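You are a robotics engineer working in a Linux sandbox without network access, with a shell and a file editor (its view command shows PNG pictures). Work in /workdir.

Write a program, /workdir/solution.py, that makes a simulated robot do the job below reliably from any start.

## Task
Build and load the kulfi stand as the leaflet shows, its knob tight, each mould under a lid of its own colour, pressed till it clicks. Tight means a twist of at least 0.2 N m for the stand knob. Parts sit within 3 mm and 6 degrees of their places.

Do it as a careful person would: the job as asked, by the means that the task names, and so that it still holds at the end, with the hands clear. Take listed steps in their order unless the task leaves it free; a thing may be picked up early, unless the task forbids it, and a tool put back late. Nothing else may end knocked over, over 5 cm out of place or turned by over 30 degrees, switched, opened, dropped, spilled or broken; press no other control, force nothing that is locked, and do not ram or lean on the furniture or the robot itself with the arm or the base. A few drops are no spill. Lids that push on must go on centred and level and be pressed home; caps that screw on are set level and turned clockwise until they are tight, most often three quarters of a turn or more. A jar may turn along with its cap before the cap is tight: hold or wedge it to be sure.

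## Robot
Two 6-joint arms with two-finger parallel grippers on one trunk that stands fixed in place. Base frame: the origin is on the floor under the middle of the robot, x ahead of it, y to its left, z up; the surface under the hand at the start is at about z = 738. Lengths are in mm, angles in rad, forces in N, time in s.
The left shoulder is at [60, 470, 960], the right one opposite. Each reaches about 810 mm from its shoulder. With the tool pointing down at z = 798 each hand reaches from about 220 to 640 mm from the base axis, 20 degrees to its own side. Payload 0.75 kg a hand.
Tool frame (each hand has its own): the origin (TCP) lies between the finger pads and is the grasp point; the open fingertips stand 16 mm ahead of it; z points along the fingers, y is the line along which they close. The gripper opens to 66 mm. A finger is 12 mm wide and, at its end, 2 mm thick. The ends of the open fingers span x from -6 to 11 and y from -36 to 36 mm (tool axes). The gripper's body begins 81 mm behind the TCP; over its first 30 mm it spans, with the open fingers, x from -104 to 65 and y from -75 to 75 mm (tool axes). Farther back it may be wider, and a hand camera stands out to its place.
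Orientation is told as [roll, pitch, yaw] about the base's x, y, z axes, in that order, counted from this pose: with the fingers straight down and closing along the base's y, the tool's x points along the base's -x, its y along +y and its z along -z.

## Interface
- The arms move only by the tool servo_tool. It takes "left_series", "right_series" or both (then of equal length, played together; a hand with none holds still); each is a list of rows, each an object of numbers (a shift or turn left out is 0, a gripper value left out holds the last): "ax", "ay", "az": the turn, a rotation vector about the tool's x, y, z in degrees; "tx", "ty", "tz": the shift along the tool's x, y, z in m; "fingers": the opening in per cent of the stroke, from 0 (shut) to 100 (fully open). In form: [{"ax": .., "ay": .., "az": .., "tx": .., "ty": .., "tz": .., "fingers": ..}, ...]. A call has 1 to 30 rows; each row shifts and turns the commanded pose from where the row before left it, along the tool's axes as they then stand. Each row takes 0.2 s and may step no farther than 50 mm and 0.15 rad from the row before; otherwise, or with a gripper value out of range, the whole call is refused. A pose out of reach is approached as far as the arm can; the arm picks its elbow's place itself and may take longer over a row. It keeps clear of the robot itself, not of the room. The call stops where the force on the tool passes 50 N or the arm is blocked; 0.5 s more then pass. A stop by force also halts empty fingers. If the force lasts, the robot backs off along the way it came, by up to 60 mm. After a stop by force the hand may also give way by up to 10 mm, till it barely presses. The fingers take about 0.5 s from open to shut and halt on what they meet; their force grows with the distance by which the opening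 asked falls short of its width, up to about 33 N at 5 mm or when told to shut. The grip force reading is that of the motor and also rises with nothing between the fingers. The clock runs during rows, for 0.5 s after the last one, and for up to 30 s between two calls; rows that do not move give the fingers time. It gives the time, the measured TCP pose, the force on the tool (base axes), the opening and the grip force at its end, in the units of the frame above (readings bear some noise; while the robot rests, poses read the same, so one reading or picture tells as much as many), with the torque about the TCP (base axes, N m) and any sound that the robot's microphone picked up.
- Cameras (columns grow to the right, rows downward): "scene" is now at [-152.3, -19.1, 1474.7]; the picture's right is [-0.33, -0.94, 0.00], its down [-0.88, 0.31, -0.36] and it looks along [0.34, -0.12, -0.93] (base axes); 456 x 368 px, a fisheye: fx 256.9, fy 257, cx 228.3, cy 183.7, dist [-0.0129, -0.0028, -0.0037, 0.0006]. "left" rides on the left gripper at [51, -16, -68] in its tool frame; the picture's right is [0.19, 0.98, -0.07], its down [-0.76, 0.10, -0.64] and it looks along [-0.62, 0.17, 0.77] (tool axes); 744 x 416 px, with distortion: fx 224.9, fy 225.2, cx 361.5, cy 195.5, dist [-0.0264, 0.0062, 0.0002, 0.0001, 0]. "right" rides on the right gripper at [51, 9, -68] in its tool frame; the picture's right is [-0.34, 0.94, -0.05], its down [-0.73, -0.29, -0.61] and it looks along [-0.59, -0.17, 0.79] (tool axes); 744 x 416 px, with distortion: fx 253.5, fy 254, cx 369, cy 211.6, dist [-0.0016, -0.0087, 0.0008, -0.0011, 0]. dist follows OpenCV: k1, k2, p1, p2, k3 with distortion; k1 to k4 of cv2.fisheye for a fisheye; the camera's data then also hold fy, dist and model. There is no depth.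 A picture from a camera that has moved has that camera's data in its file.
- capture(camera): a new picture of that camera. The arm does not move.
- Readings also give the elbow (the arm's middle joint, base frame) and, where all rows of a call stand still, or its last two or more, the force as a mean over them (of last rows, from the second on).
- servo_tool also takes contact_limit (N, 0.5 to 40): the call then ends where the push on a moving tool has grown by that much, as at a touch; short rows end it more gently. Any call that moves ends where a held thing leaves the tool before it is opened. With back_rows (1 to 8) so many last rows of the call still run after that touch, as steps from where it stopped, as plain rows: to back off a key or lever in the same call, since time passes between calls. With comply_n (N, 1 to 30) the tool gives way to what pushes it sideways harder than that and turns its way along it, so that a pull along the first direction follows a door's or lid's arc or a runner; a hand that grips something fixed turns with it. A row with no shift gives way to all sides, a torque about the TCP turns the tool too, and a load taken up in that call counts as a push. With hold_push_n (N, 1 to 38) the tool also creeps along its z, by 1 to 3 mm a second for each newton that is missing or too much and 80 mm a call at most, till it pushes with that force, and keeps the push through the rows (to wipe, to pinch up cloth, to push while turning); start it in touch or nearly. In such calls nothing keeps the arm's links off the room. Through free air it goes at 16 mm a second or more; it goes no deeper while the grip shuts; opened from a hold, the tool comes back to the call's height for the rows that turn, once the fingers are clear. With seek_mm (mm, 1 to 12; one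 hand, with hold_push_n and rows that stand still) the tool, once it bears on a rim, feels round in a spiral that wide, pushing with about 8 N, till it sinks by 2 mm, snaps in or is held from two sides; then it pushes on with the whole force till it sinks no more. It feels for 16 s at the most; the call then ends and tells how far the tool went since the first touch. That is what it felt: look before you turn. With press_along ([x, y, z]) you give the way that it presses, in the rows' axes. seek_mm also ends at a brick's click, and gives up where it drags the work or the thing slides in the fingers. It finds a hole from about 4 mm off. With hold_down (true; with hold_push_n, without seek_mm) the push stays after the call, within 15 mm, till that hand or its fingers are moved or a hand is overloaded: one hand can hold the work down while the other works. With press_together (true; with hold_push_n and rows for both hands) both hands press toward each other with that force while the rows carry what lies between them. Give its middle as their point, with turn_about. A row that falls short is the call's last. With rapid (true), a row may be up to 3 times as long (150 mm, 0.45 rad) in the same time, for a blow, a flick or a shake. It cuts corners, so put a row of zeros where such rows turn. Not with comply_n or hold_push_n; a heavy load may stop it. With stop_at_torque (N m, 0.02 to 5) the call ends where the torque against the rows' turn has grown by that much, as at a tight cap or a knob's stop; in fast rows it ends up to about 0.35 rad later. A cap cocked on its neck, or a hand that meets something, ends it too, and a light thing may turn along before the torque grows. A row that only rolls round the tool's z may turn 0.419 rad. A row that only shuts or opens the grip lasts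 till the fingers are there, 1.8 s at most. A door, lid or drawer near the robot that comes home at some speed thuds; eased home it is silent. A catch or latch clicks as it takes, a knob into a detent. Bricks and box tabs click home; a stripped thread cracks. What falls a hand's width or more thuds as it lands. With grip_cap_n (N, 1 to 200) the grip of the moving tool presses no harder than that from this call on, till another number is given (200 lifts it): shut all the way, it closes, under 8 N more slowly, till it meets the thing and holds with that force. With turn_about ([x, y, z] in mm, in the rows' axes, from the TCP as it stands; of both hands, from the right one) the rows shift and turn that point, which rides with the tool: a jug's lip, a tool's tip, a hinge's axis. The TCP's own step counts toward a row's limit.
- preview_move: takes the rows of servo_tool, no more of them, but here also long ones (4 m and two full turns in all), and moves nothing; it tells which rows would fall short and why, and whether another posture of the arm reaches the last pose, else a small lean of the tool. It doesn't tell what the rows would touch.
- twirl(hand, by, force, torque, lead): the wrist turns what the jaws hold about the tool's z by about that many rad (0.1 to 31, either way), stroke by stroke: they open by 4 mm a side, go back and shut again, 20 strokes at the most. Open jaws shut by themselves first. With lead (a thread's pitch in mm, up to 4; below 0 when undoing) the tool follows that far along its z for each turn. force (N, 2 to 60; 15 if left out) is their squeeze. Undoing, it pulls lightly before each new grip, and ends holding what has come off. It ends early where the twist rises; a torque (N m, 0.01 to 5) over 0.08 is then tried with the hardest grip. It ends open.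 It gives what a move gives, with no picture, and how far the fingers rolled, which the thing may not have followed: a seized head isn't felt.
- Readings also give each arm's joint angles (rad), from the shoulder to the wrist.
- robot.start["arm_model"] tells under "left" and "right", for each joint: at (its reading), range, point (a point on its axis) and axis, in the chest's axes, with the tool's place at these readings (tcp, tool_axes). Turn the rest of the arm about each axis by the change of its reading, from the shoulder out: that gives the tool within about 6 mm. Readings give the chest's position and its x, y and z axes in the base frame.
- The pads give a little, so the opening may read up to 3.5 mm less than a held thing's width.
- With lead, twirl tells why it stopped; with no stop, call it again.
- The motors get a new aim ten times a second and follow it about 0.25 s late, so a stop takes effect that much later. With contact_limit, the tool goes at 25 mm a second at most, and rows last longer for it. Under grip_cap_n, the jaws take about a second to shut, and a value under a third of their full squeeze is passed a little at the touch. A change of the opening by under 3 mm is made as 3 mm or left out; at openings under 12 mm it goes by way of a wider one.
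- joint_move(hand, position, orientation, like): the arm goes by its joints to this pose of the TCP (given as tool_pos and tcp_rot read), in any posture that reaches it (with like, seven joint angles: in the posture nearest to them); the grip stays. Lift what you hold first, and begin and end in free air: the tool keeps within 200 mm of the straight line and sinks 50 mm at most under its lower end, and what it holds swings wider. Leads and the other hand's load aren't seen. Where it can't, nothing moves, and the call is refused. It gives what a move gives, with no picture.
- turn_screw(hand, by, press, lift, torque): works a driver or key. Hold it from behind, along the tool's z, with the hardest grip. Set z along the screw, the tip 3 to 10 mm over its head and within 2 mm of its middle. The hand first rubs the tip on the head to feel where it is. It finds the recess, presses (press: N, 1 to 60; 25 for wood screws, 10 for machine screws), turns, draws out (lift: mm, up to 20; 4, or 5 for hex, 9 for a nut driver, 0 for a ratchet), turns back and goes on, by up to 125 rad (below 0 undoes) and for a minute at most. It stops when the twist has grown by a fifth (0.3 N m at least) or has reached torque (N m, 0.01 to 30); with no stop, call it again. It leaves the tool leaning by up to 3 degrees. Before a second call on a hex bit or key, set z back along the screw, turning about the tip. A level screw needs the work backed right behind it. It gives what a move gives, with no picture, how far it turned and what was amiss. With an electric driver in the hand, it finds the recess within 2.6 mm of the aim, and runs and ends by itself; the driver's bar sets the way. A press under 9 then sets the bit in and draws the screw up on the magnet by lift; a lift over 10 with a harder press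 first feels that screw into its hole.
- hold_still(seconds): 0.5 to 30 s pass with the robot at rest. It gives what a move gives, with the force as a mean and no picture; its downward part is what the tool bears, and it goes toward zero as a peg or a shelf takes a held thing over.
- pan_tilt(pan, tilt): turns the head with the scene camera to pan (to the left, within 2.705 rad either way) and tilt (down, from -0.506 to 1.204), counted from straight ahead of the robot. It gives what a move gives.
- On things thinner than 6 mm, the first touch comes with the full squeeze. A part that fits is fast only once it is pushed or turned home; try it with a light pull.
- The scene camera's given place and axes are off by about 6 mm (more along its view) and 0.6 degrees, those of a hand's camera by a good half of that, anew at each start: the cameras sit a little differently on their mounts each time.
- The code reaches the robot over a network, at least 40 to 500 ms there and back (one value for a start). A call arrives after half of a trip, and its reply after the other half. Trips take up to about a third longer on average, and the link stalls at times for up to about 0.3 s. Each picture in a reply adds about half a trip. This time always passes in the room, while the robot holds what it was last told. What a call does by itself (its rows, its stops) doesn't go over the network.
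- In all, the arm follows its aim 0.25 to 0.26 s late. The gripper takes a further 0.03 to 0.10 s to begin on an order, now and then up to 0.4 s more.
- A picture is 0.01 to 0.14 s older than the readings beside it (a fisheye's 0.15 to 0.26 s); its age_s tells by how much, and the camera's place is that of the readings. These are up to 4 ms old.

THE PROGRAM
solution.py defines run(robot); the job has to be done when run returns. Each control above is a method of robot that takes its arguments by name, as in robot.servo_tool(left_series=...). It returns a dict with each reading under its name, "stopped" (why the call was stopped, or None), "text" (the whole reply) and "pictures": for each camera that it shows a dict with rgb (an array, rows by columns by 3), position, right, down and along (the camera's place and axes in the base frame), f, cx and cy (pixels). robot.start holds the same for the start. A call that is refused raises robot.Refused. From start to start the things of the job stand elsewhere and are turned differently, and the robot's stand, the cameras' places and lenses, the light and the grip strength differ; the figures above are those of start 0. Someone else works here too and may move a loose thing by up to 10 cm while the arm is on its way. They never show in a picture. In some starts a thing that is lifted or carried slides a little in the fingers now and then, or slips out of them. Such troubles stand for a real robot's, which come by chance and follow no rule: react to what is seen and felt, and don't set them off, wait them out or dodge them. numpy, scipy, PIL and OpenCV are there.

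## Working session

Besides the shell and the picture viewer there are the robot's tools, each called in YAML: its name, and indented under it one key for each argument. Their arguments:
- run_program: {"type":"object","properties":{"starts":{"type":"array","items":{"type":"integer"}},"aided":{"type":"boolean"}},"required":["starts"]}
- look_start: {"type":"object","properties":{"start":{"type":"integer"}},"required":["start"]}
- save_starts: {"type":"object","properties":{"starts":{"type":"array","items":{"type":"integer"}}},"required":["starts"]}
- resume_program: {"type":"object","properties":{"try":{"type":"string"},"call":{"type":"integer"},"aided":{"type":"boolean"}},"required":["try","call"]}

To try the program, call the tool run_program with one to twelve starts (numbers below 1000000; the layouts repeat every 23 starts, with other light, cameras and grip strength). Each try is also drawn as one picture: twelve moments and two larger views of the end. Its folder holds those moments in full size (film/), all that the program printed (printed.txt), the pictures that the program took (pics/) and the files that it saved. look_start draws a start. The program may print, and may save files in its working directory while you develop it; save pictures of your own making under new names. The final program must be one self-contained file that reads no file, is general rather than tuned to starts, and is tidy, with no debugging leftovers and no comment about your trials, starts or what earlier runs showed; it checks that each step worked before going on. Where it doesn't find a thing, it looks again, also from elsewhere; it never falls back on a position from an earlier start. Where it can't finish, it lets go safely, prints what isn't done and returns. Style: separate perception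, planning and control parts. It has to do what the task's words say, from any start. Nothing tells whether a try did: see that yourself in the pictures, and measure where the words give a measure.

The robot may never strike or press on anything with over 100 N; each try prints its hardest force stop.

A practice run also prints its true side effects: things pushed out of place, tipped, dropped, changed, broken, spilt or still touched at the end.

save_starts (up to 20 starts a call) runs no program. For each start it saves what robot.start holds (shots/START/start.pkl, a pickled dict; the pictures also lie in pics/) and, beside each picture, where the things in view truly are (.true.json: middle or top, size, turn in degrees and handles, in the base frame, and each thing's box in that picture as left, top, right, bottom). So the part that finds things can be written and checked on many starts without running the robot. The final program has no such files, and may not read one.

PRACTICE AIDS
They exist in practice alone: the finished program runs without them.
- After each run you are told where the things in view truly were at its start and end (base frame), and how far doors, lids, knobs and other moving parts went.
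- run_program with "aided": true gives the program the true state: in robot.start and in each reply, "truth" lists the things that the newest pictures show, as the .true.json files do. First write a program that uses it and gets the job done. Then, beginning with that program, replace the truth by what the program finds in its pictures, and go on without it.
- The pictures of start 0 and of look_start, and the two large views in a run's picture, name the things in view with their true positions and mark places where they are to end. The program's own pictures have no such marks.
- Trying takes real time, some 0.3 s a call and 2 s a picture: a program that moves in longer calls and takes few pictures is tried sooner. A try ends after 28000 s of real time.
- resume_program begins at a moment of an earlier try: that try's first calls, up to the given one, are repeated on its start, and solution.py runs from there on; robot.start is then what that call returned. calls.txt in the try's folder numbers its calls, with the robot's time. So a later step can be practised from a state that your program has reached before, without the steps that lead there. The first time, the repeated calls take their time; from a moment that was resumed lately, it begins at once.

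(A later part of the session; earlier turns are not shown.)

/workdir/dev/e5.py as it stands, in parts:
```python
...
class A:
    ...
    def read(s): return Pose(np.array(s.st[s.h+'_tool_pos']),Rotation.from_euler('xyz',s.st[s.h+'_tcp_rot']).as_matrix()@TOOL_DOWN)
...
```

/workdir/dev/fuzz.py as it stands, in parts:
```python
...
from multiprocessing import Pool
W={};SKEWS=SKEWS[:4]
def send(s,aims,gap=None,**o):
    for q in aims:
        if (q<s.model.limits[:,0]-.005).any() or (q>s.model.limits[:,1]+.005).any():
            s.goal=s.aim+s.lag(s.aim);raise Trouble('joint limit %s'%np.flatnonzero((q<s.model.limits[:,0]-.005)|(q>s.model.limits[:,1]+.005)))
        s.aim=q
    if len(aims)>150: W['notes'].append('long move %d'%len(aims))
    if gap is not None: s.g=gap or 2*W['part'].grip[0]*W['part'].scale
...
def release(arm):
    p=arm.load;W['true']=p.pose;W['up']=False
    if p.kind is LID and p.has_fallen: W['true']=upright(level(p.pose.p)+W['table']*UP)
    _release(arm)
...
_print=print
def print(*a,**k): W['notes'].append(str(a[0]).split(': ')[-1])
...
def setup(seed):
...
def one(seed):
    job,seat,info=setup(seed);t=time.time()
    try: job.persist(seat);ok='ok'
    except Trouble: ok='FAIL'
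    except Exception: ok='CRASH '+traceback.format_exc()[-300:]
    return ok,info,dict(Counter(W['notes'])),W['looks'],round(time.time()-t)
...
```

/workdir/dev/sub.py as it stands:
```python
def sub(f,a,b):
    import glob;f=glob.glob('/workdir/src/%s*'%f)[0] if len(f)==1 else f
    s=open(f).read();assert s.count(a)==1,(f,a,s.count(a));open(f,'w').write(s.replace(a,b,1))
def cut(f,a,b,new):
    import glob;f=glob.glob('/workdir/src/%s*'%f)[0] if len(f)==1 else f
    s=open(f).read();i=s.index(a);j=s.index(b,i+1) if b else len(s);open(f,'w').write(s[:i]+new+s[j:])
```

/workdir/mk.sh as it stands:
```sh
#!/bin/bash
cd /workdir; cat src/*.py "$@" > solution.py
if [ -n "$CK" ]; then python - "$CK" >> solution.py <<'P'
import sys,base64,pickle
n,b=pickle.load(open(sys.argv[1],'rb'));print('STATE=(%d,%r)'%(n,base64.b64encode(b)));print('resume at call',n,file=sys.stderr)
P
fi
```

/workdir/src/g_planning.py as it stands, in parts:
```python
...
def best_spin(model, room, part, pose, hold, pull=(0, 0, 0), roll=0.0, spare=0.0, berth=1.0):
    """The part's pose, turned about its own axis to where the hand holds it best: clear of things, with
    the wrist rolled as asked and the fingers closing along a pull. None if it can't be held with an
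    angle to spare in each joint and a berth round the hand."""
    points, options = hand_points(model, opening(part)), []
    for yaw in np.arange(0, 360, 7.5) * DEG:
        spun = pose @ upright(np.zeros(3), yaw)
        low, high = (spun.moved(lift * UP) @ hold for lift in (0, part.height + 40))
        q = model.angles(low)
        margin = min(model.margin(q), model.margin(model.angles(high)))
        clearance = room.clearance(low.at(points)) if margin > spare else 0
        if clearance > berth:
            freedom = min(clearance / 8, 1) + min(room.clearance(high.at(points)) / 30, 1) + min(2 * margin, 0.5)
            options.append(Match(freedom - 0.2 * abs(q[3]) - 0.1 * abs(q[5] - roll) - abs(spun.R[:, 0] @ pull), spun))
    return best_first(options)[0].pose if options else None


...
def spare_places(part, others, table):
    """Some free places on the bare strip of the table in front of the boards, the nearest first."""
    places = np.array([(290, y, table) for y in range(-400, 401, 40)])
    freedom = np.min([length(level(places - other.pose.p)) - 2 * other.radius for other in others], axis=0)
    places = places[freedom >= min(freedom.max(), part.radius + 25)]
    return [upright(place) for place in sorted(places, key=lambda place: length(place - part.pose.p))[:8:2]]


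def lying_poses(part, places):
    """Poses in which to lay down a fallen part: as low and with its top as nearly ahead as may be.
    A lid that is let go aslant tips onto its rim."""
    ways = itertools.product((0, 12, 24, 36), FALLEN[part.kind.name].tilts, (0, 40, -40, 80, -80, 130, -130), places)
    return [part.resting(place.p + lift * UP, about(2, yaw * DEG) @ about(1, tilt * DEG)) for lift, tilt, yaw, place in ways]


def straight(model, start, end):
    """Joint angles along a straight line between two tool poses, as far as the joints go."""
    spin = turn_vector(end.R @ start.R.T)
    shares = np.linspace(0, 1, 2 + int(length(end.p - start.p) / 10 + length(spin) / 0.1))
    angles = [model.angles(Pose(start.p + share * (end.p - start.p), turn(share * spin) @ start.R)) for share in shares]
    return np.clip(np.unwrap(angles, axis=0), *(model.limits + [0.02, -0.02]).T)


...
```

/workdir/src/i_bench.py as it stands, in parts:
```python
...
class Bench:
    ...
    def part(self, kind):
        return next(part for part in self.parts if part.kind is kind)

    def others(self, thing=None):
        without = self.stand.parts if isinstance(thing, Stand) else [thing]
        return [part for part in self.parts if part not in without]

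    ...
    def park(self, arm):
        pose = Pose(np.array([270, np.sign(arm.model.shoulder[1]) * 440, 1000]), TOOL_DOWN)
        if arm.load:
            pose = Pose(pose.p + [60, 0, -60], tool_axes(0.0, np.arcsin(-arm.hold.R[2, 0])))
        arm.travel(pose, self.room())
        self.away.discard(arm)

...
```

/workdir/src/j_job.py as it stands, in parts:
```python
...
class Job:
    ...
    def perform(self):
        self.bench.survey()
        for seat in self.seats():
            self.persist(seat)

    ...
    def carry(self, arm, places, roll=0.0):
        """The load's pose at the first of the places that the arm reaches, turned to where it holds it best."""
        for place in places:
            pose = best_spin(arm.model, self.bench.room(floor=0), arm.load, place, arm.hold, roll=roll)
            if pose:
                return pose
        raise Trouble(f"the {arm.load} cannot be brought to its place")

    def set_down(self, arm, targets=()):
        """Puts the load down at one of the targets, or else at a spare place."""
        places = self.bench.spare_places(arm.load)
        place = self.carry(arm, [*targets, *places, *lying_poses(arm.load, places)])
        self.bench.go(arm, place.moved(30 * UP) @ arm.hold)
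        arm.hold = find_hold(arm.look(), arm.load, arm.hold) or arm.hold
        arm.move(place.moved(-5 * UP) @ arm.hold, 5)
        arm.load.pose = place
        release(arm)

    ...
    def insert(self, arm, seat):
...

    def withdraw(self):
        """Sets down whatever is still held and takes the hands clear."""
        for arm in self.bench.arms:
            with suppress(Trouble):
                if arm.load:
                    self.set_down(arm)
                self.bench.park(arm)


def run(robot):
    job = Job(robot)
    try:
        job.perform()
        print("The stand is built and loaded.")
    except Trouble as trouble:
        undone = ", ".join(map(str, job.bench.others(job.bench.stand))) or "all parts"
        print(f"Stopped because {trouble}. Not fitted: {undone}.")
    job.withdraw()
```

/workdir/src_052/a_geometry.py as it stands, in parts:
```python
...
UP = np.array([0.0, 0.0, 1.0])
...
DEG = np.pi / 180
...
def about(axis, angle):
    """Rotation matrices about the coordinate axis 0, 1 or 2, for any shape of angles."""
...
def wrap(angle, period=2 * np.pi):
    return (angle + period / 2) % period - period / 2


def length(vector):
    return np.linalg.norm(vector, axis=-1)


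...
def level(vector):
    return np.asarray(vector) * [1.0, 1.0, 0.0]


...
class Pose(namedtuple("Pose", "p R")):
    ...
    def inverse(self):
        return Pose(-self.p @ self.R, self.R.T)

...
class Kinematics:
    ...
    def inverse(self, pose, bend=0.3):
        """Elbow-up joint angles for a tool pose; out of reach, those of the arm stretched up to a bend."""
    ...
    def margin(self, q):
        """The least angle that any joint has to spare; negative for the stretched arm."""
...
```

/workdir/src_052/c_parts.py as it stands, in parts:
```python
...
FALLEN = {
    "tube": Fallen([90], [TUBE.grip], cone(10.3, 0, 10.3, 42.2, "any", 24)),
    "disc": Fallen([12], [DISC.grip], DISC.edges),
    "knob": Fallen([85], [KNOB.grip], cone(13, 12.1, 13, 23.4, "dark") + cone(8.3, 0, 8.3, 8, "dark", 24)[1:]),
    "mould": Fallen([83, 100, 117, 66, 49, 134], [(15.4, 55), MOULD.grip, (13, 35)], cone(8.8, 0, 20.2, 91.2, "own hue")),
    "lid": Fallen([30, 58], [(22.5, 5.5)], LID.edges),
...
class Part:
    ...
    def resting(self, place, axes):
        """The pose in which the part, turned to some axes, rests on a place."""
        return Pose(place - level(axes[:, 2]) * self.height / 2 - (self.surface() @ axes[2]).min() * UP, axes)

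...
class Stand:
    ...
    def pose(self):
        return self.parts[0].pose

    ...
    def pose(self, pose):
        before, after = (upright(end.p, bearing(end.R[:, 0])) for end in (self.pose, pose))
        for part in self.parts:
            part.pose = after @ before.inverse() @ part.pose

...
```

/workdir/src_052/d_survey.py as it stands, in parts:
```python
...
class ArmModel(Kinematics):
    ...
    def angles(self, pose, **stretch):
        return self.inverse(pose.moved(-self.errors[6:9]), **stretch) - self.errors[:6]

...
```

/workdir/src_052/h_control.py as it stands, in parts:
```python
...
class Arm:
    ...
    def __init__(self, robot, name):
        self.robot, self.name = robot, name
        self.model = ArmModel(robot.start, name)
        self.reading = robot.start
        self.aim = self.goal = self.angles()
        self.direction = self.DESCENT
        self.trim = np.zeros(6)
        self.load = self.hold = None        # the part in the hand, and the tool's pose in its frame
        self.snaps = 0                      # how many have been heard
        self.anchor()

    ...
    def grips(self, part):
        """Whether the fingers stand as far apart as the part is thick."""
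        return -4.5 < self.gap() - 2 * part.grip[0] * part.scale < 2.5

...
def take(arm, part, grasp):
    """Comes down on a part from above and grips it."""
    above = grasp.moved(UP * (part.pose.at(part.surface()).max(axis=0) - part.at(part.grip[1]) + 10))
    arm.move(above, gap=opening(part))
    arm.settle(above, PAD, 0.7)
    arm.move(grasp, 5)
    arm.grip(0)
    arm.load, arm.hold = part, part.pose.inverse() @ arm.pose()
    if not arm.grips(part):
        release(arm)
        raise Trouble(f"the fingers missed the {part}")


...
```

```bash
cd /workdir/dev && export OMP_NUM_THREADS=1; cat > t51.py <<'E'
exec(open('fuzz.py').read().split("if __name__")[0])
SKEWS=SKEWS[:1]
_go=Bench.go
def go(s,arm,pose,*a):
    _print('  go',sys._getframe(1).f_code.co_name,arm.name,pose.p.round(),pose.R[:,2],arm.model.angles(pose),'%.2f'%arm.model.margin(arm.model.angles(pose)));_go(s,arm,pose,*a)
Bench.go=go
for s in sys.argv[1:]: _print(one(int(s)))
E
timeout 500 python t51.py 18 106 87 2>&1 | cut -c1-220 | tail -40
```

```text
  go looks left [264. 438. 939.] [ 0.13  0.12 -0.98] [-0.29 -0.49  2.46  0.12  1.07 -1.15] 0.25
  go looks left [306. 481. 949.] [ 0.21  0.15 -0.97] [-0.08 -0.43  2.4   0.15  0.97 -0.83] 0.56
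  go looks left [336. 442. 949.] [ 0.13  0.22 -0.97] [-0.28 -0.23  2.23  0.24  1.08 -1.49] 0.47
  go pick left [416. 517. 813.] [-0.08  0.16 -0.98] [0.05 0.36 1.99 0.16 0.86 0.98] 0.53
  go aim left [362.  80. 897.] [-0.09  0.15 -0.98] [-0.91  0.68  1.09 -0.03  1.53  0.09] 0.45
  go aim left [307.  80. 897.] [-0.09  0.15 -0.98] [-1.    0.57  1.3  -0.04  1.44 -0.  ] 0.62
('ok', (18, '052_start221', 14, 'lid', 'fell', array([410., 529., 734.]), array([0., 0., 1.])), {}, 5, 0)
  go looks left [377. 471. 936.] [ 0.26 -0.01 -0.97] [ 0.   -0.21  2.26  0.02  0.85  0.07] 0.52
  go looks left [378. 428. 936.] [ 0.18  0.19 -0.97] [-0.29 -0.12  2.16  0.32  1.02 -1.25] 0.56
  go pick left [526. 465. 817.] [-0.43 -0.29 -0.86] [ 0.08  0.91  1.04 -0.21  1.7  -2.8 ] 0.21
  go aim left [375.  73. 910.] [-0.61 -0.61 -0.5 ] [-0.58  0.74  1.3  -0.96  1.54 -1.08] 0.44
('ok', (106, '051_start204', 9, 'mould', 'fell', array([436., 468., 744.]), array([ 1. , -0.1,  0.1])), {}, 4, 0)
  go looks left [326. 229. 883.] [-0.06 -0.25 -0.97] [-0.62  0.11  2.09 -0.27  0.89  1.37] 0.56
  go looks left [223. 186. 883.] [ 0.26 -0.01 -0.97] [-1.21  0.02  2.21  0.37  0.85 -1.37] 0.52
('FAIL', (87, '051_start204', 10, 'lid', 'fell-up', array([291., 199., 757.]), array([ 0.,  0., -1.])), {'the green lid cannot be reached.': 1}, 2, 25)
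```

```bash
cd /workdir && cat > /tmp/e.py <<'E'
import sys;sys.path.insert(0,'/workdir/dev')
from sub import *
sub('h','''        self.snaps = 0  ''','''        self.source = None                  # the pose from which the load was taken
        self.snaps = 0  ''')
sub('h','''    arm.load, arm.hold = part, part.pose.inverse() @ arm.pose()
''','''    arm.load, arm.hold, arm.source = part, part.pose.inverse() @ arm.pose(), part.pose
''')
sub('j','''        """Puts the load down at one of the targets, or else at a spare place."""
        places = self.bench.spare_places(arm.load)
        place = self.carry(arm, [*targets, *places, *lying_poses(arm.load, places)])
''','''        """Puts the load down at one of the targets, or else at a spare place or where it came from."""
        places = self.bench.spare_places(arm.load)
        place = self.carry(arm, [*targets, *places, *lying_poses(arm.load, places), arm.source])
''')
cut('g','def lying_poses(','def straight(','''def lying_poses(part, places):
    """Poses in which to lay down a fallen part: as low and with its top as nearly ahead as may be, or
    else turned as it is. A lid that is let go aslant tips onto its rim."""
    ways = itertools.product((0, 12, 24, 36), FALLEN[part.kind.name].tilts, (0, 40, -40, 80, -80, 130, -130), places)
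    turned = [(place.p + lift * UP, about(2, yaw * DEG) @ about(1, tilt * DEG)) for lift, tilt, yaw, place in ways]
    return [part.resting(*way) for way in turned + [(place.p, part.pose.R) for place in places[::-1]]]


''')
cut('j','    def withdraw(',None,'''    def withdraw(self):
        """Sets down whatever is still held and takes the hands clear."""
        for arm in self.bench.arms * 2:
            with suppress(Trouble):
                if arm.load and arm.grips(arm.load):
                    self.set_down(arm)
                elif arm.load:
                    release(arm)
                if arm in self.bench.away:
                    self.bench.park(arm)


def run(robot):
    job = Job(robot)
    try:
        job.perform()
        print("The stand is built and loaded.")
    except (Trouble, robot.Refused, ValueError) as trouble:
        undone = ", ".join(map(str, job.bench.others(job.bench.stand))) or "all parts"
        print(f"Stopped because {trouble}. Not fitted: {undone}.")
    job.withdraw()
''')
E
python /tmp/e.py; cd dev; export OMP_NUM_THREADS=1; sed -i 's/SKEWS=SKEWS\[:4\]/SKEWS=SKEWS[1:4]/' fuzz.py; (timeout 100 python t51.py 87 | cut -c1-200| tail -3); time timeout 470 python fuzz.py 120 300 2>&1 | cut -c1-420 | tail -30
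```

```text
  go looks left [326. 229. 883.] [-0.06 -0.25 -0.97] [-0.62  0.11  2.09 -0.27  0.89  1.37] 0.56
  go looks left [223. 186. 883.] [ 0.26 -0.01 -0.97] [-1.21  0.02  2.21  0.37  0.85 -1.37] 0.52
('FAIL', (87, '051_start204', 10, 'lid', 'fell-up', array([291., 199., 757.]), array([ 0.,  0., -1.])), {'the green lid cannot be reached.': 1}, 2, 26)
[(('disc', 'fell', 'ok'), 7), (('disc', 'moved', 'ok'), 5), (('knob', 'fell', 'ok'), 2), (('knob', 'moved', 'ok'), 7), (('lid', 'fell', 'ok'), 27), (('lid', 'fell-up', 'ok'), 13), (('lid', 'moved', 'ok'), 32), (('mould', 'fell', 'FAIL'), 2), (('mould', 'fell', 'ok'), 75), (('tube', 'fell', 'ok'), 5), (('tube', 'moved', 'ok'), 5)]
FAIL 221 051_start205 6 mould fell [405. 141. 746.] [-0.5  0.9  0.1] {'joint limit [5].': 3} 13 3
FAIL 261 052_start184 8 mould fell [424.  49. 745.] [-0.7  0.7  0.1] {'the pink mould cannot be reached.': 3} 10 14
real	4m52.090s
user	9m39.102s
sys	0m0.657s
```

```bash
cd /workdir/dev; export OMP_NUM_THREADS=1; timeout 100 python t51.py 221 | cut -c1-200| tail; cat > t52.py <<'E'
exec(open('fuzz.py').read().split("if __name__")[0])
job,seat,info=setup(87);b=job.bench
_print(b.table,[(str(p),p.pose.p.round()) for p in b.parts if length(level(p.pose.p-W['true'].p))<150])
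E
python t52.py
```

```text
  go looks left [430. 186. 933.] [-0.02 -0.26 -0.97] [-0.56  0.33  1.58 -0.25  1.12  1.2 ] 0.79
  go looks left [358. 149. 933.] [ 0.26  0.03 -0.97] [-0.93  0.24  1.71  0.26  1.07 -1.12] 0.74
  go pick left [355. 198. 814.] [ 0.33 -0.08 -0.94] [-0.85  0.3   2.13  0.44  0.47  3.07] -0.05
('FAIL', (221, '051_start205', 6, 'mould', 'fell', array([405., 141., 746.]), array([-0.5,  0.9,  0.1])), {'joint limit [5].': 1}, 3, 1)
734.8119505051638 [('pink mould', array([305.,  87., 744.])), ('yellow lid', array([379., 284., 743.])), ('green lid', array([293., 165., 735.]))]
```

```bash
cd /workdir && cat > /tmp/e.py <<'E'
import sys;sys.path.insert(0,'/workdir/dev')
from sub import *
cut('g','def lying_poses(','def straight(','''def lying_poses(part, places):
    """Poses in which to lay down a fallen part: as low and with its top as nearly ahead as may be.
    A lid that is let go aslant tips onto its rim."""
    ways = itertools.product((0, 12, 24, 36), FALLEN[part.kind.name].tilts, (0, 40, -40, 80, -80, 130, -130), places)
    return [part.resting(place.p + lift * UP, about(2, yaw * DEG) @ about(1, tilt * DEG)) for lift, tilt, yaw, place in ways]


''')
E
python /tmp/e.py; cd dev; export OMP_NUM_THREADS=1; sed -i "s/raise Trouble('joint limit %s'%/raise Trouble('joint limit '+' '.join(f.name for f in traceback.extract_stack()[-5:-1])+str(q)+' %s'%/" fuzz.py; timeout 100 python t51.py 221 | cut -c1-300| tail -1
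```

```text
('FAIL', (221, '051_start205', 6, 'mould', 'fell', array([405., 141., 746.]), array([-0.5,  0.9,  0.1])), {'joint limit pick take settle follow[-0.83  0.32  2.06  0.43  0.46  3.08] [5].': 1}, 3, 2)
```

```bash
cd /workdir && cat > /tmp/e.py <<'E'
import sys;sys.path.insert(0,'/workdir/dev')
from sub import *
sub('g','''        q = model.angles(low)
        margin = min(model.margin(q), model.margin(model.angles(high)))
''','''        q = model.angles(low)
        margin = min(model.margin(q), model.margin(q + wrap(model.angles(high) - q, 2 * np.pi)))
''')
E
python /tmp/e.py; grep -n -A3 "^def wrap" src/a_*; cd dev; export OMP_NUM_THREADS=1; timeout 100 python t51.py 221 | cut -c1-300| tail -1; timeout 400 python t11.py $(seq 0 22) | cut -c1-150; cd ..; ./mk.sh dev/dbg.py
```

```text
54:def wrap(angle, period=2 * np.pi):
55-    return (angle + period / 2) % period - period / 2
56-
57-
('ok', (221, '051_start205', 6, 'mould', 'fell', array([405., 141., 746.]), array([-0.5,  0.9,  0.1])), {}, 8, 2)
0 u1.00 [315.  20.] 20 | 40 10 0 | 5 15 5 | 5 15 5 0 25 10 | 0 10 0 0 0 0
1 u1.00 [315.  20.] 0 | 45 5 0 | 5 15 5 | 5 15 5 0 20 15 | 0 10 0 0 0 0
2 u1.04 [315.  25.] 20 | 0 5 0 | 5 25 15 | 5 25 15 5 30 20 | 0 10 0 0 0 0
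3 u1.08 [320.  20.] 40 | 0 0 0 | 10 20 10 | 10 20 10 5 30 15 | 5 10 5 0 0 0
4 u1.02 [315.  25.] 15 | 0 15 0 | 5 20 10 | 5 20 10 0 25 15 | 0 10 0 0 0 0
5 u1.04 [315.  25.] 40 | 0 0 0 | 5 15 5 | 5 15 5 0 20 10 | 0 10 0 0 0 0
6 u1.07 [320.  25.] 15 | 0 0 0 | 10 25 15 | 10 25 15 5 30 15 | 0 10 0 0 0 0
7 u1.13 [325.  25.] 30 | 20 0 0 | 10 30 15 | 10 30 15 10 35 25 | 5 15 5 0 0 0
8 u1.05 [315.  25.] 25 | 0 10 0 | 10 35 25 | 10 35 25 15 40 30 | 0 10 0 0 0 0
9 u0.98 [310.  20.] 15 | 0 0 0 | 5 15 5 | 5 15 5 0 20 15 | 0 10 0 0 0 0
10 u1.09 [320.  25.] 25 | 0 0 0 | 10 25 15 | 10 25 15 5 30 20 | 5 10 0 0 0 0
11 u1.07 [320.  25.] 5 | 0 0 0 | 10 35 25 | 10 35 25 15 40 25 | 0 10 0 5 0 0
12 u1.13 [325.  25.] 0 | 0 25 0 | 10 15 10 | 10 20 10 0 15 15 | 5 15 15w581 0 0 0
13 u1.04 [315.  25.] 20 | 0 0 0 | 10 25 10 | 10 25 10 10 30 25 | 0 10 0 0 0 0
14 u1.09 [320.  25.] 0 | 0 10 0 | 10 10 10 | 10 15 10 0 15 0 | 0 10 0 0 0 0
15 u0.99 [315.  20.] 15 | 0 10 0 | 5 25 15 | 5 25 15 5 30 15 | 0 10 0 0 0 0
16 u1.13 [325.  25.] 0 | 0 0 0 | 10 20 10 | 10 20 10 0 25 15 | 5 15 5 0 0 0
17 u1.11 [325.  25.] 0 | 0 10 0 | 10 25 15 | 10 25 15 10 30 25 | 5 15 5 0 0 0
18 u1.13 [325.  25.] 15 | 0 20 0 | 10 25 10 | 10 25 10 10 30 25 | 5 15 5 0 0 0
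19 u1.06 [320.  25.] 10 | 0 15 0 | 10 10 10 | 10 15 10 0 10 0 | 0 10 0 0 0 0
20 u1.10 [320.  25.] 0 | 25 10 0 | 10 10 10 | 10 15 10 0 10 5 | 0 10 0 0 0 0
21 u1.05 [320.  25.] 30 | 0 20 0 | 5 20 5 | 5 20 5 0 20 15 | 0 10 0 0 0 0
22 u1.03 [315.  25.] 0 | 0 10 0 | 5 5 5 | 5 15 5 0 15 0 | 0 10 0 0 0 0
```

```bash
cd /workdir && python - <<'E'
import sys;sys.path.insert(0,'/workdir/dev')
from sub import *
sub('g','wrap(model.angles(high) - q, 2 * np.pi)','wrap(model.angles(high) - q)')
E
./mk.sh dev/dbg.py && python -c "import solution"
```

```text
(no output)
```

run_program:
  starts: [186,187,188,189,190,191]

```text
start 186: the program ran to its end; ended at 1569 s after 703 calls; force stops 0; side effects: none; picture: runs/053_start186/film.png
truly, at the start (base frame, mm): kulfi stand base middle [514.0, 40.0, 774.0], turned 157.0 degrees; spacer tube middle [446.0, -331.0, 762.0], turned 9.0 degrees; mould holder disc middle [599.0, -227.0, 749.0], turned 105.0 degrees; pistachio kulfi mould middle [664.0, 333.0, 788.0], turned 126.0 degrees; rose kulfi mould middle [650.0, 185.0, 788.0], turned -170.0 degrees; mango kulfi mould middle [588.0, 266.0, 788.0], turned 143.0 degrees; pistachio kulfi mould middle [581.0, 192.0, 788.0], turned 154.0 degrees; rose kulfi mould middle [657.0, 259.0, 788.0], turned 178.0 degrees; mango kulfi mould middle [595.0, 339.0, 788.0], turned 14.0 degrees; stand knob middle [472.0, -234.0, 753.0], turned -162.0 degrees; green mould lid middle [440.0, 350.0, 751.0], turned -4.0 degrees; pink mould lid middle [529.0, 275.0, 751.0], turned 102.0 degrees; yellow mould lid middle [519.0, 198.0, 751.0], turned -79.0 degrees; green mould lid middle [518.0, 340.0, 751.0], turned -111.0 degrees; pink mould lid middle [452.0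, 281.0, 751.0], turned 154.0 degrees; yellow mould lid middle [445.0, 212.0, 751.0], turned -89.0 degrees
truly, at the end (base frame, mm): kulfi stand base middle [309.0, 27.0, 774.0], turned 179.0 degrees; mould holder disc middle [309.0, 28.0, 795.0], turned 179.0 degrees; mango kulfi mould middle [247.0, 29.0, 790.0], turned 144.0 degrees; pistachio kulfi mould middle [278.0, -25.0, 790.0], turned 124.0 degrees; rose kulfi mould middle [338.0, -26.0, 790.0], turned 127.0 degrees; mango kulfi mould middle [370.0, 27.0, 790.0], turned -23.0 degrees; stand knob middle [309.0, 27.0, 817.0], turned 78.0 degrees; green mould lid middle [278.0, -25.0, 841.0], turned -48.0 degrees; pink mould lid middle [279.0, 81.0, 841.0], turned 65.0 degrees; yellow mould lid middle [247.0, 29.0, 841.0], turned -116.0 degrees; green mould lid middle [341.0, 80.0, 841.0], turned -149.0 degrees; pink mould lid middle [338.0, -26.0, 841.0], turned 125.0 degrees; yellow mould lid middle [370.0, 27.0, 841.0], turned -112.0 degrees; mould board middle [560.0, 270.0, 751.0], turned -95.0 degrees; lid board middle [559.0, -236.0, 745.0], turned -93.0 degrees
#701 ALL DONE

start 187: the program ran to its end; ended at 1586 s after 749 calls; force stops 0; side effects: none; picture: runs/053_start187/film.png
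truly, at the start (base frame, mm): kulfi stand base middle [590.0, 19.0, 788.0], turned 13.0 degrees; spacer tube middle [398.0, -179.0, 776.0], turned -178.0 degrees; mould holder disc middle [573.0, -322.0, 763.0], turned 119.0 degrees; mango kulfi mould middle [566.0, 262.0, 803.0], turned 69.0 degrees; rose kulfi mould middle [652.0, 203.0, 803.0], turned -67.0 degrees; pistachio kulfi mould middle [618.0, 352.0, 803.0], turned 73.0 degrees; mango kulfi mould middle [549.0, 337.0, 803.0], turned 62.0 degrees; rose kulfi mould middle [635.0, 278.0, 803.0], turned -55.0 degrees; pistachio kulfi mould middle [582.0, 188.0, 803.0], turned -171.0 degrees; stand knob middle [376.0, -300.0, 767.0], turned 16.0 degrees; yellow mould lid middle [486.0, 151.0, 764.0], turned 81.0 degrees; pink mould lid middle [494.0, 254.0, 764.0], turned -43.0 degrees; green mould lid middle [431.0, 389.0, 756.0], turned -88.0 degrees; yellow mould lid middle [391.0, 169.0, 761.0], turned -102.0 degrees; pink mould lid middle [434.0, 218.0, 764.0], turned -69.0 degrees; green mould lid middle [485.0, 326.0, 764.0], turned -88.0 degrees
truly, at the end (base frame, mm): kulfi stand base middle [317.0, 14.0, 788.0], turned 17.0 degrees; mould holder disc middle [318.0, 14.0, 810.0], turned 164.0 degrees; mango kulfi mould middle [363.0, 58.0, 805.0], turned 39.0 degrees; pistachio kulfi mould middle [379.0, -4.0, 805.0], turned 20.0 degrees; mango kulfi mould middle [273.0, -30.0, 805.0], turned 12.0 degrees; rose kulfi mould middle [334.0, -49.0, 805.0], turned -92.0 degrees; pistachio kulfi mould middle [258.0, 30.0, 805.0], turned -177.0 degrees; stand knob middle [317.0, 14.0, 833.0], turned -7.0 degrees; yellow mould lid middle [363.0, 58.0, 858.0], turned 64.0 degrees; pink mould lid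 middle [303.0, 75.0, 858.0], turned -73.0 degrees; green mould lid middle [379.0, -4.0, 858.0], turned 170.0 degrees; yellow mould lid middle [273.0, -30.0, 858.0], turned -117.0 degrees; pink mould lid middle [334.0, -49.0, 858.0], turned -128.0 degrees; green mould lid middle [258.0, 30.0, 858.0], turned -146.0 degrees; lid board middle [496.0, -285.0, 759.0], turned -97.0 degrees; mould board middle [540.0, 257.0, 765.0], turned -77.0 degrees
#305 Fitting the green mould: stopped in row 8 (left hand): the held thing left the tool; the commanded pose is now
#747 ALL DONE

start 188: the program ran to its end; ended at 1745 s after 819 calls; force stops 0; side effects: none; picture: runs/053_start188/film.png
truly, at the start (base frame, mm): kulfi stand base middle [529.0, 83.0, 785.0], turned -99.0 degrees; spacer tube middle [451.0, -130.0, 774.0], turned 123.0 degrees; mould holder disc middle [594.0, -151.0, 761.0], turned -48.0 degrees; pistachio kulfi mould middle [662.0, 438.0, 799.0], turned 5.0 degrees; rose kulfi mould middle [668.0, 294.0, 799.0], turned -89.0 degrees; mango kulfi mould middle [598.0, 363.0, 799.0], turned -79.0 degrees; pistachio kulfi mould middle [601.0, 291.0, 799.0], turned 91.0 degrees; rose kulfi mould middle [665.0, 366.0, 799.0], turned 29.0 degrees; mango kulfi mould middle [595.0, 435.0, 799.0], turned -167.0 degrees; stand knob middle [443.0, -237.0, 765.0], turned 121.0 degrees; green mould lid middle [460.0, 490.0, 759.0], turned -80.0 degrees; pink mould lid middle [528.0, 371.0, 763.0], turned 126.0 degrees; yellow mould lid middle [534.0, 294.0, 763.0], turned 174.0 degrees; green mould lid middle [524.0, 443.0, 763.0], turned -22.0 degrees; pink mould lid middle [463.0, 355.0, 763.0], turned -165.0 degrees; yellow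 mould lid middle [459.0, 278.0, 763.0], turned -156.0 degrees
truly, at the end (base frame, mm): kulfi stand base middle [310.0, 25.0, 785.0], turned -115.0 degrees; mould holder disc middle [310.0, 26.0, 806.0], turned -22.0 degrees; pistachio kulfi mould middle [358.0, 62.0, 801.0], turned -48.0 degrees; mango kulfi mould middle [255.0, 47.0, 801.0], turned -115.0 degrees; pistachio kulfi mould middle [263.0, -10.0, 801.0], turned 40.0 degrees; rose kulfi mould middle [318.0, -33.0, 801.0], turned -55.0 degrees; mango kulfi mould middle [365.0, 3.0, 801.0], turned 141.0 degrees; stand knob middle [310.0, 25.0, 827.0], turned 12.0 degrees; green mould lid middle [263.0, -10.0, 851.0], turned -63.0 degrees; pink mould lid middle [302.0, 85.0, 851.0], turned 82.0 degrees; yellow mould lid middle [255.0, 48.0, 851.0], turned 130.0 degrees; green mould lid middle [358.0, 62.0, 851.0], turned -57.0 degrees; pink mould lid middle [318.0, -33.0, 851.0], turned 148.0 degrees; yellow mould lid middle [365.0, 3.0, 851.0], turned 174.0 degrees; mould board middle [572.0, 363.0, 763.0], turned -87.0 degrees
#77 Fitting the tube: the fingers missed the base.
#768 Fitting the green lid: the fingers missed the green lid.
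#817 ALL DONE

start 189: the program ran to its end; ended at 1862 s after 779 calls; force stops 0; side effects: none; picture: runs/053_start189/film.png
truly, at the start (base frame, mm): kulfi stand base middle [572.0, 4.0, 785.0], turned 89.0 degrees; spacer tube middle [449.0, -349.0, 774.0], turned 158.0 degrees; mould holder disc middle [585.0, -240.0, 761.0], turned -176.0 degrees; rose kulfi mould middle [623.0, 220.0, 799.0], turned -86.0 degrees; mango kulfi mould middle [554.0, 292.0, 799.0], turned -147.0 degrees; pistachio kulfi mould middle [620.0, 366.0, 799.0], turned -147.0 degrees; rose kulfi mould middle [622.0, 293.0, 799.0], turned -112.0 degrees; mango kulfi mould middle [552.0, 365.0, 799.0], turned -144.0 degrees; pistachio kulfi mould middle [555.0, 218.0, 799.0], turned 114.0 degrees; stand knob middle [430.0, -181.0, 764.0], turned -105.0 degrees; pink mould lid middle [491.0, 283.0, 762.0], turned 138.0 degrees; yellow mould lid middle [491.0, 215.0, 762.0], turned 49.0 degrees; green mould lid middle [418.0, 367.0, 762.0], turned 123.0 degrees; pink mould lid middle [426.0, 292.0, 762.0], turned 145.0 degrees; yellow mould lid middle [407.0, 149.0, 758.0], turned 99.0 degrees; green mould lid middle [478.0, 375.0, 762.0], turned 179.0 degrees
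truly, at the end (base frame, mm): kulfi stand base middle [312.0, 30.0, 785.0], turned 105.0 degrees; mould holder disc middle [313.0, 31.0, 806.0], turned -49.0 degrees; rose kulfi mould middle [333.0, 88.0, 801.0], turned -99.0 degrees; pistachio kulfi mould middle [254.0, 19.0, 801.0], turned 170.0 degrees; rose kulfi mould middle [294.0, -27.0, 801.0], turned -132.0 degrees; mango kulfi mould middle [352.0, -15.0, 801.0], turned 169.0 degrees; pistachio kulfi mould middle [373.0, 42.0, 801.0], turned 83.0 degrees; stand knob middle [312.0, 30.0, 828.0], turned 30.0 degrees; pink mould lid middle [333.0, 88.0, 852.0], turned 107.0 degrees; yellow mould lid middle [274.0, 77.0, 852.0], turned 22.0 degrees; green mould lid middle [373.0, 42.0, 852.0], turned 86.0 degrees; pink mould lid middle [294.0, -27.0, 852.0], turned 107.0 degrees; yellow mould lid middle [352.0, -15.0, 852.0], turned 121.0 degrees; green mould lid middle [254.0, 19.0, 852.0], turned 126.0 degrees; mould board middle [529.0, 291.0, 762.0], turned -89.0 degrees; lid board middle [558.0, -257.0, 757.0], turned -82.0 degrees
#777 ALL DONE

start 190: the program ran to its end; ended at 1855 s after 763 calls; force stops 0; side effects: none; picture: runs/053_start190/film.png
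truly, at the start (base frame, mm): kulfi stand base middle [465.0, -22.0, 786.0], turned -116.0 degrees; spacer tube middle [379.0, -365.0, 775.0], turned 157.0 degrees; mould holder disc middle [508.0, -281.0, 761.0], turned 71.0 degrees; pistachio kulfi mould middle [640.0, 315.0, 801.0], turned -63.0 degrees; rose kulfi mould middle [641.0, 163.0, 801.0], turned -87.0 degrees; mango kulfi mould middle [570.0, 239.0, 801.0], turned 6.0 degrees; pistachio kulfi mould middle [570.0, 163.0, 801.0], turned 79.0 degrees; rose kulfi mould middle [641.0, 239.0, 801.0], turned -170.0 degrees; mango kulfi mould middle [569.0, 315.0, 801.0], turned 75.0 degrees; stand knob middle [378.0, -223.0, 765.0], turned -10.0 degrees; green mould lid middle [408.0, 343.0, 762.0], turned 19.0 degrees; pink mould lid middle [490.0, 228.0, 763.0], turned 137.0 degrees; yellow mould lid middle [505.0, 155.0, 763.0], turned 130.0 degrees; green mould lid middle [519.0, 359.0, 763.0], turned -157.0 degrees; pink mould lid middle [426.0, 234.0, 763.0], turned -145.0 degrees; yellow mould lid middle [422.0, 167.0, 763.0], turned 110.0 degrees
truly, at the end (base frame, mm): kulfi stand base middle [317.0, 19.0, 786.0], turned -134.0 degrees; mould holder disc middle [318.0, 19.0, 808.0], turned 108.0 degrees; pistachio kulfi mould middle [360.0, 65.0, 803.0], turned -101.0 degrees; rose kulfi mould middle [299.0, 78.0, 803.0], turned -160.0 degrees; mango kulfi mould middle [257.0, 32.0, 803.0], turned -37.0 degrees; pistachio kulfi mould middle [276.0, -30.0, 803.0], turned 42.0 degrees; rose kulfi mould middle [338.0, -42.0, 803.0], turned 131.0 degrees; mango kulfi mould middle [380.0, 5.0, 803.0], turned 39.0 degrees; stand knob middle [317.0, 19.0, 831.0], turned 126.0 degrees; green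 mould lid middle [275.0, -29.0, 856.0], turned 167.0 degrees; pink mould lid middle [299.0, 78.0, 856.0], turned 106.0 degrees; yellow mould lid middle [257.0, 32.0, 856.0], turned 101.0 degrees; green mould lid middle [360.0, 65.0, 856.0], turned 157.0 degrees; pink mould lid middle [338.0, -42.0, 856.0], turned -177.0 degrees; yellow mould lid middle [380.0, 5.0, 856.0], turned 95.0 degrees; lid board middle [459.0, -282.0, 757.0], turned -95.0 degrees
#547 Fitting the pink lid: it does not show on its seat.
#616 Fitting the green lid: it does not show on its seat.
#761 ALL DONE

start 191: the program ran to its end; ended at 1592 s after 753 calls; force stops 0; side effects: none; picture: runs/053_start191/film.png
truly, at the start (base frame, mm): kulfi stand base middle [547.0, 27.0, 783.0], turned -102.0 degrees; spacer tube middle [615.0, -140.0, 771.0], turned -123.0 degrees; mould holder disc middle [611.0, -301.0, 757.0], turned 103.0 degrees; pistachio kulfi mould middle [690.0, 375.0, 799.0], turned -136.0 degrees; mango kulfi mould middle [606.0, 304.0, 799.0], turned 103.0 degrees; rose kulfi mould middle [671.0, 216.0, 799.0], turned 68.0 degrees; pistachio kulfi mould middle [597.0, 225.0, 799.0], turned -127.0 degrees; mango kulfi mould middle [616.0, 384.0, 799.0], turned -131.0 degrees; rose kulfi mould middle [680.0, 295.0, 799.0], turned -158.0 degrees; stand knob middle [429.0, -335.0, 761.0], turned 24.0 degrees; green mould lid middle [443.0, 417.0, 759.0], turned 39.0 degrees; yellow mould lid middle [527.0, 237.0, 759.0], turned -83.0 degrees; pink mould lid middle [524.0, 301.0, 759.0], turned -155.0 degrees; green mould lid middle [534.0, 389.0, 759.0], turned -86.0 degrees; yellow mould lid middle [442.0, 242.0, 759.0], turned 160.0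 degrees; pink mould lid middle [457.0, 310.0, 759.0], turned 52.0 degrees
truly, at the end (base frame, mm): kulfi stand base middle [323.0, 26.0, 783.0], turned -89.0 degrees; mould holder disc middle [323.0, 27.0, 807.0], turned 139.0 degrees; pistachio kulfi mould middle [337.0, 92.0, 801.0], turned -151.0 degrees; mango kulfi mould middle [274.0, 71.0, 801.0], turned 57.0 degrees; rose kulfi mould middle [261.0, 6.0, 801.0], turned 63.0 degrees; pistachio kulfi mould middle [310.0, -37.0, 801.0], turned -172.0 degrees; mango kulfi mould middle [373.0, -17.0, 801.0], turned 175.0 degrees; rose kulfi mould middle [386.0, 48.0, 801.0], turned -164.0 degrees; stand knob middle [323.0, 26.0, 830.0], turned 11.0 degrees; green mould lid middle [310.0, -37.0, 857.0], turned -78.0 degrees; yellow mould lid middle [274.0, 71.0, 857.0], turned -114.0 degrees; pink mould lid middle [261.0, 6.0, 857.0], turned 159.0 degrees; green mould lid middle [337.0, 92.0, 857.0], turned -131.0 degrees; yellow mould lid middle [373.0, -17.0, 857.0], turned 129.0 degrees; pink mould lid middle [386.0, 48.0, 857.0], turned 21.0 degrees; lid board middle [550.0, -254.0, 752.0], turned -77.0 degrees
#180 Fitting the knob: the knob is no longer where it was.
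#751 ALL DONE
```

```bash
cd /workdir; cp -r src src_053; for s in 188 190; do grep -B4 -A3 '!!!! .*Fitting' runs/053_start$s/out.txt | cut -c1-150; done; grep -h "^END" runs/053*/out.txt; grep -h "tighten" runs/053*/out.txt
```

```text
  fit recognise stand [66] sup 0.96 seen 0.75 p [528.4  82.8 743. ] d [ 0.2 -0.2  0. ] ax [0.1 0.1]
  fit recognise stand [60, 63, 66] sup 0.96 seen 0.78 p [528.2  83.  743.2] d [0.5 0.2 0.2] ax [0.1 0.2]
  settle #71 tries 4 [-4.06 -6.71  6.03] trim [ 7.  9. -6.  4.  4.  3.]
  take l 11 calls #77 [539.1  77.9 894.5] gap 65.8 M -0.01 Fz -6 lean 19 T None
!!!! #77 Fitting the tube: the fingers missed the base.
  fit recognise stand [80, 83] sup 0.97 seen 0.80 p [539.2  80.4 742.9] d [ 1.  -0.2 -0.3] ax [0.  0.1]
  fit recognise stand [80, 83] sup 0.96 seen 0.79 p [539.2  80.4 742.9] d [ 1.  -0.2 -0.3] ax [0.  0.1]
  fit recognise stand [80, 83] sup 0.99 seen 0.79 p [539.2  80.4 742.9] d [ 1.  -0.2 -0.3] ax [0.  0.1]
--
  fit recognise green lid [759] sup 1.00 seen 1.00 p [521.6 445.  751.6] d [-0.1  0.1  0.7] ax [ 0.9 -3. ]
  fit recognise green lid [753, 756, 759] sup 0.99 seen 1.00 p [521.6 444.8 751. ] d [ 0.  -0.1 -0.6] ax [ 3.6 -0.2]
  settle #762 tries 2 [ 1.08 -0.38  1.42] trim [-0.  0.  1. -3.  2.  0.]
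  take l 9 calls #768 [526.  444.4 830.9] gap 66.1 M -0.01 Fz -5 lean 3 T None
!!!! #768 Fitting the green lid: the fingers missed the green lid.
  fit recognise stand [771, 774] sup 0.84 seen 0.59 p [308.3  25.8 745.4] d [-0.2 -0.6  0.7] ax [0.  0.2]
  fit recognise stand [771, 774] sup 0.84 seen 0.59 p [308.4  25.8 745.4] d [-0.1 -2.6  0.7] ax [0.  0.2]
  fit recognise stand [771, 774] sup 0.84 seen 0.60 p [308.3  25.7 745.4] d [-2.2 -0.7  0.7] ax [0.  0.2]
   push #542 [337.8 -37.4 843.9] gap 13.0 M -0.00 Fz 28 drift [-1.   3.2 -0.1]
  press l 10 calls #542 [337.8 -37.4 843.9] gap 13.0 M -0.00 Fz 28
  fit recognise stand [547] sup 0.54 seen 0.29 p [318.7  18.7 743.6] d [-1.  -0.1 -0. ] ax [ 0. -0.]
  fit recognise pink lid [547] sup 0.92 seen 0.72 p [339.2 -41.9 844.4] d [ 0.7 -0.4 -2.1] ax [0.2 0.4]
!!!! #547 Fitting the pink lid: it does not show on its seat.
  fit recognise stand [550, 553] sup 0.81 seen 0.65 p [318.3  17.7 743.2] d [-0.4 -1.  -0.5] ax [0.2 0.2]
  fit recognise stand [550, 553] sup 0.81 seen 0.65 p [318.3  17.6 743.2] d [-0.4  1.  -0.5] ax [0.1 0.2]
  fit recognise stand [550, 553] sup 0.79 seen 0.65 p [318.3  17.7 743.1] d [-0.4 -3.  -0.5] ax [0.1 0.2]
--
   push #611 [276.9 -23.1 844. ] gap 12.7 M -0.02 Fz 24 drift [-0.5  2.5 -0.5]
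  press l 9 calls #611 [276.9 -23.1 844. ] gap 12.7 M -0.02 Fz 24
  fit recognise stand [616] sup 0.75 seen 0.39 p [318.1  18.5 743.2] d [-1.7  0.1  0. ] ax [ 0.1 -0.2]
  fit recognise green lid [616] sup 0.94 seen 0.86 p [276.2 -29.3 844. ] d [-0.3  0.5 -2.1] ax [-0.1  0.1]
!!!! #616 Fitting the green lid: it does not show on its seat.
  fit recognise stand [619, 622] sup 0.80 seen 0.60 p [318.1  18.1 742.8] d [-0.  -0.4 -0.3] ax [ 0.1 -0.1]
  fit recognise stand [619, 622] sup 0.79 seen 0.60 p [318.2  18.2 742.8] d [ 0.  -2.4 -0.4] ax [ 0.1 -0.1]
  fit recognise stand [619, 622] sup 0.80 seen 0.60 p [318.1  18.2 742.8] d [-2.  -0.4 -0.3] ax [ 0.1 -0.1]
END t=1569 real 1789
END t=1586 real 1894
END t=1745 real 2002
END t=1862 real 2061
END t=1855 real 2092
END t=1592 real 1838
  tighten r 10 calls #272 [309.8  21.7 805.8] gap 26.3 M 0.42 Fz 5
  tighten r 8 calls #279 [311.5  22.7 813.2] gap 27.0 M 0.39 Fz 8
  tighten r 12 calls #310 [309.   23.9 813.6] gap 25.5 M 0.38 Fz 6
  tighten r 14 calls #332 [304.4  26.6 810.5] gap 25.0 M 0.47 Fz 11
  tighten r 8 calls #271 [318.3  15.6 819. ] gap 26.8 M 0.41 Fz 10
  tighten r 8 calls #299 [321.1  25.8 815.4] gap 28.4 M 0.38 Fz 7
```

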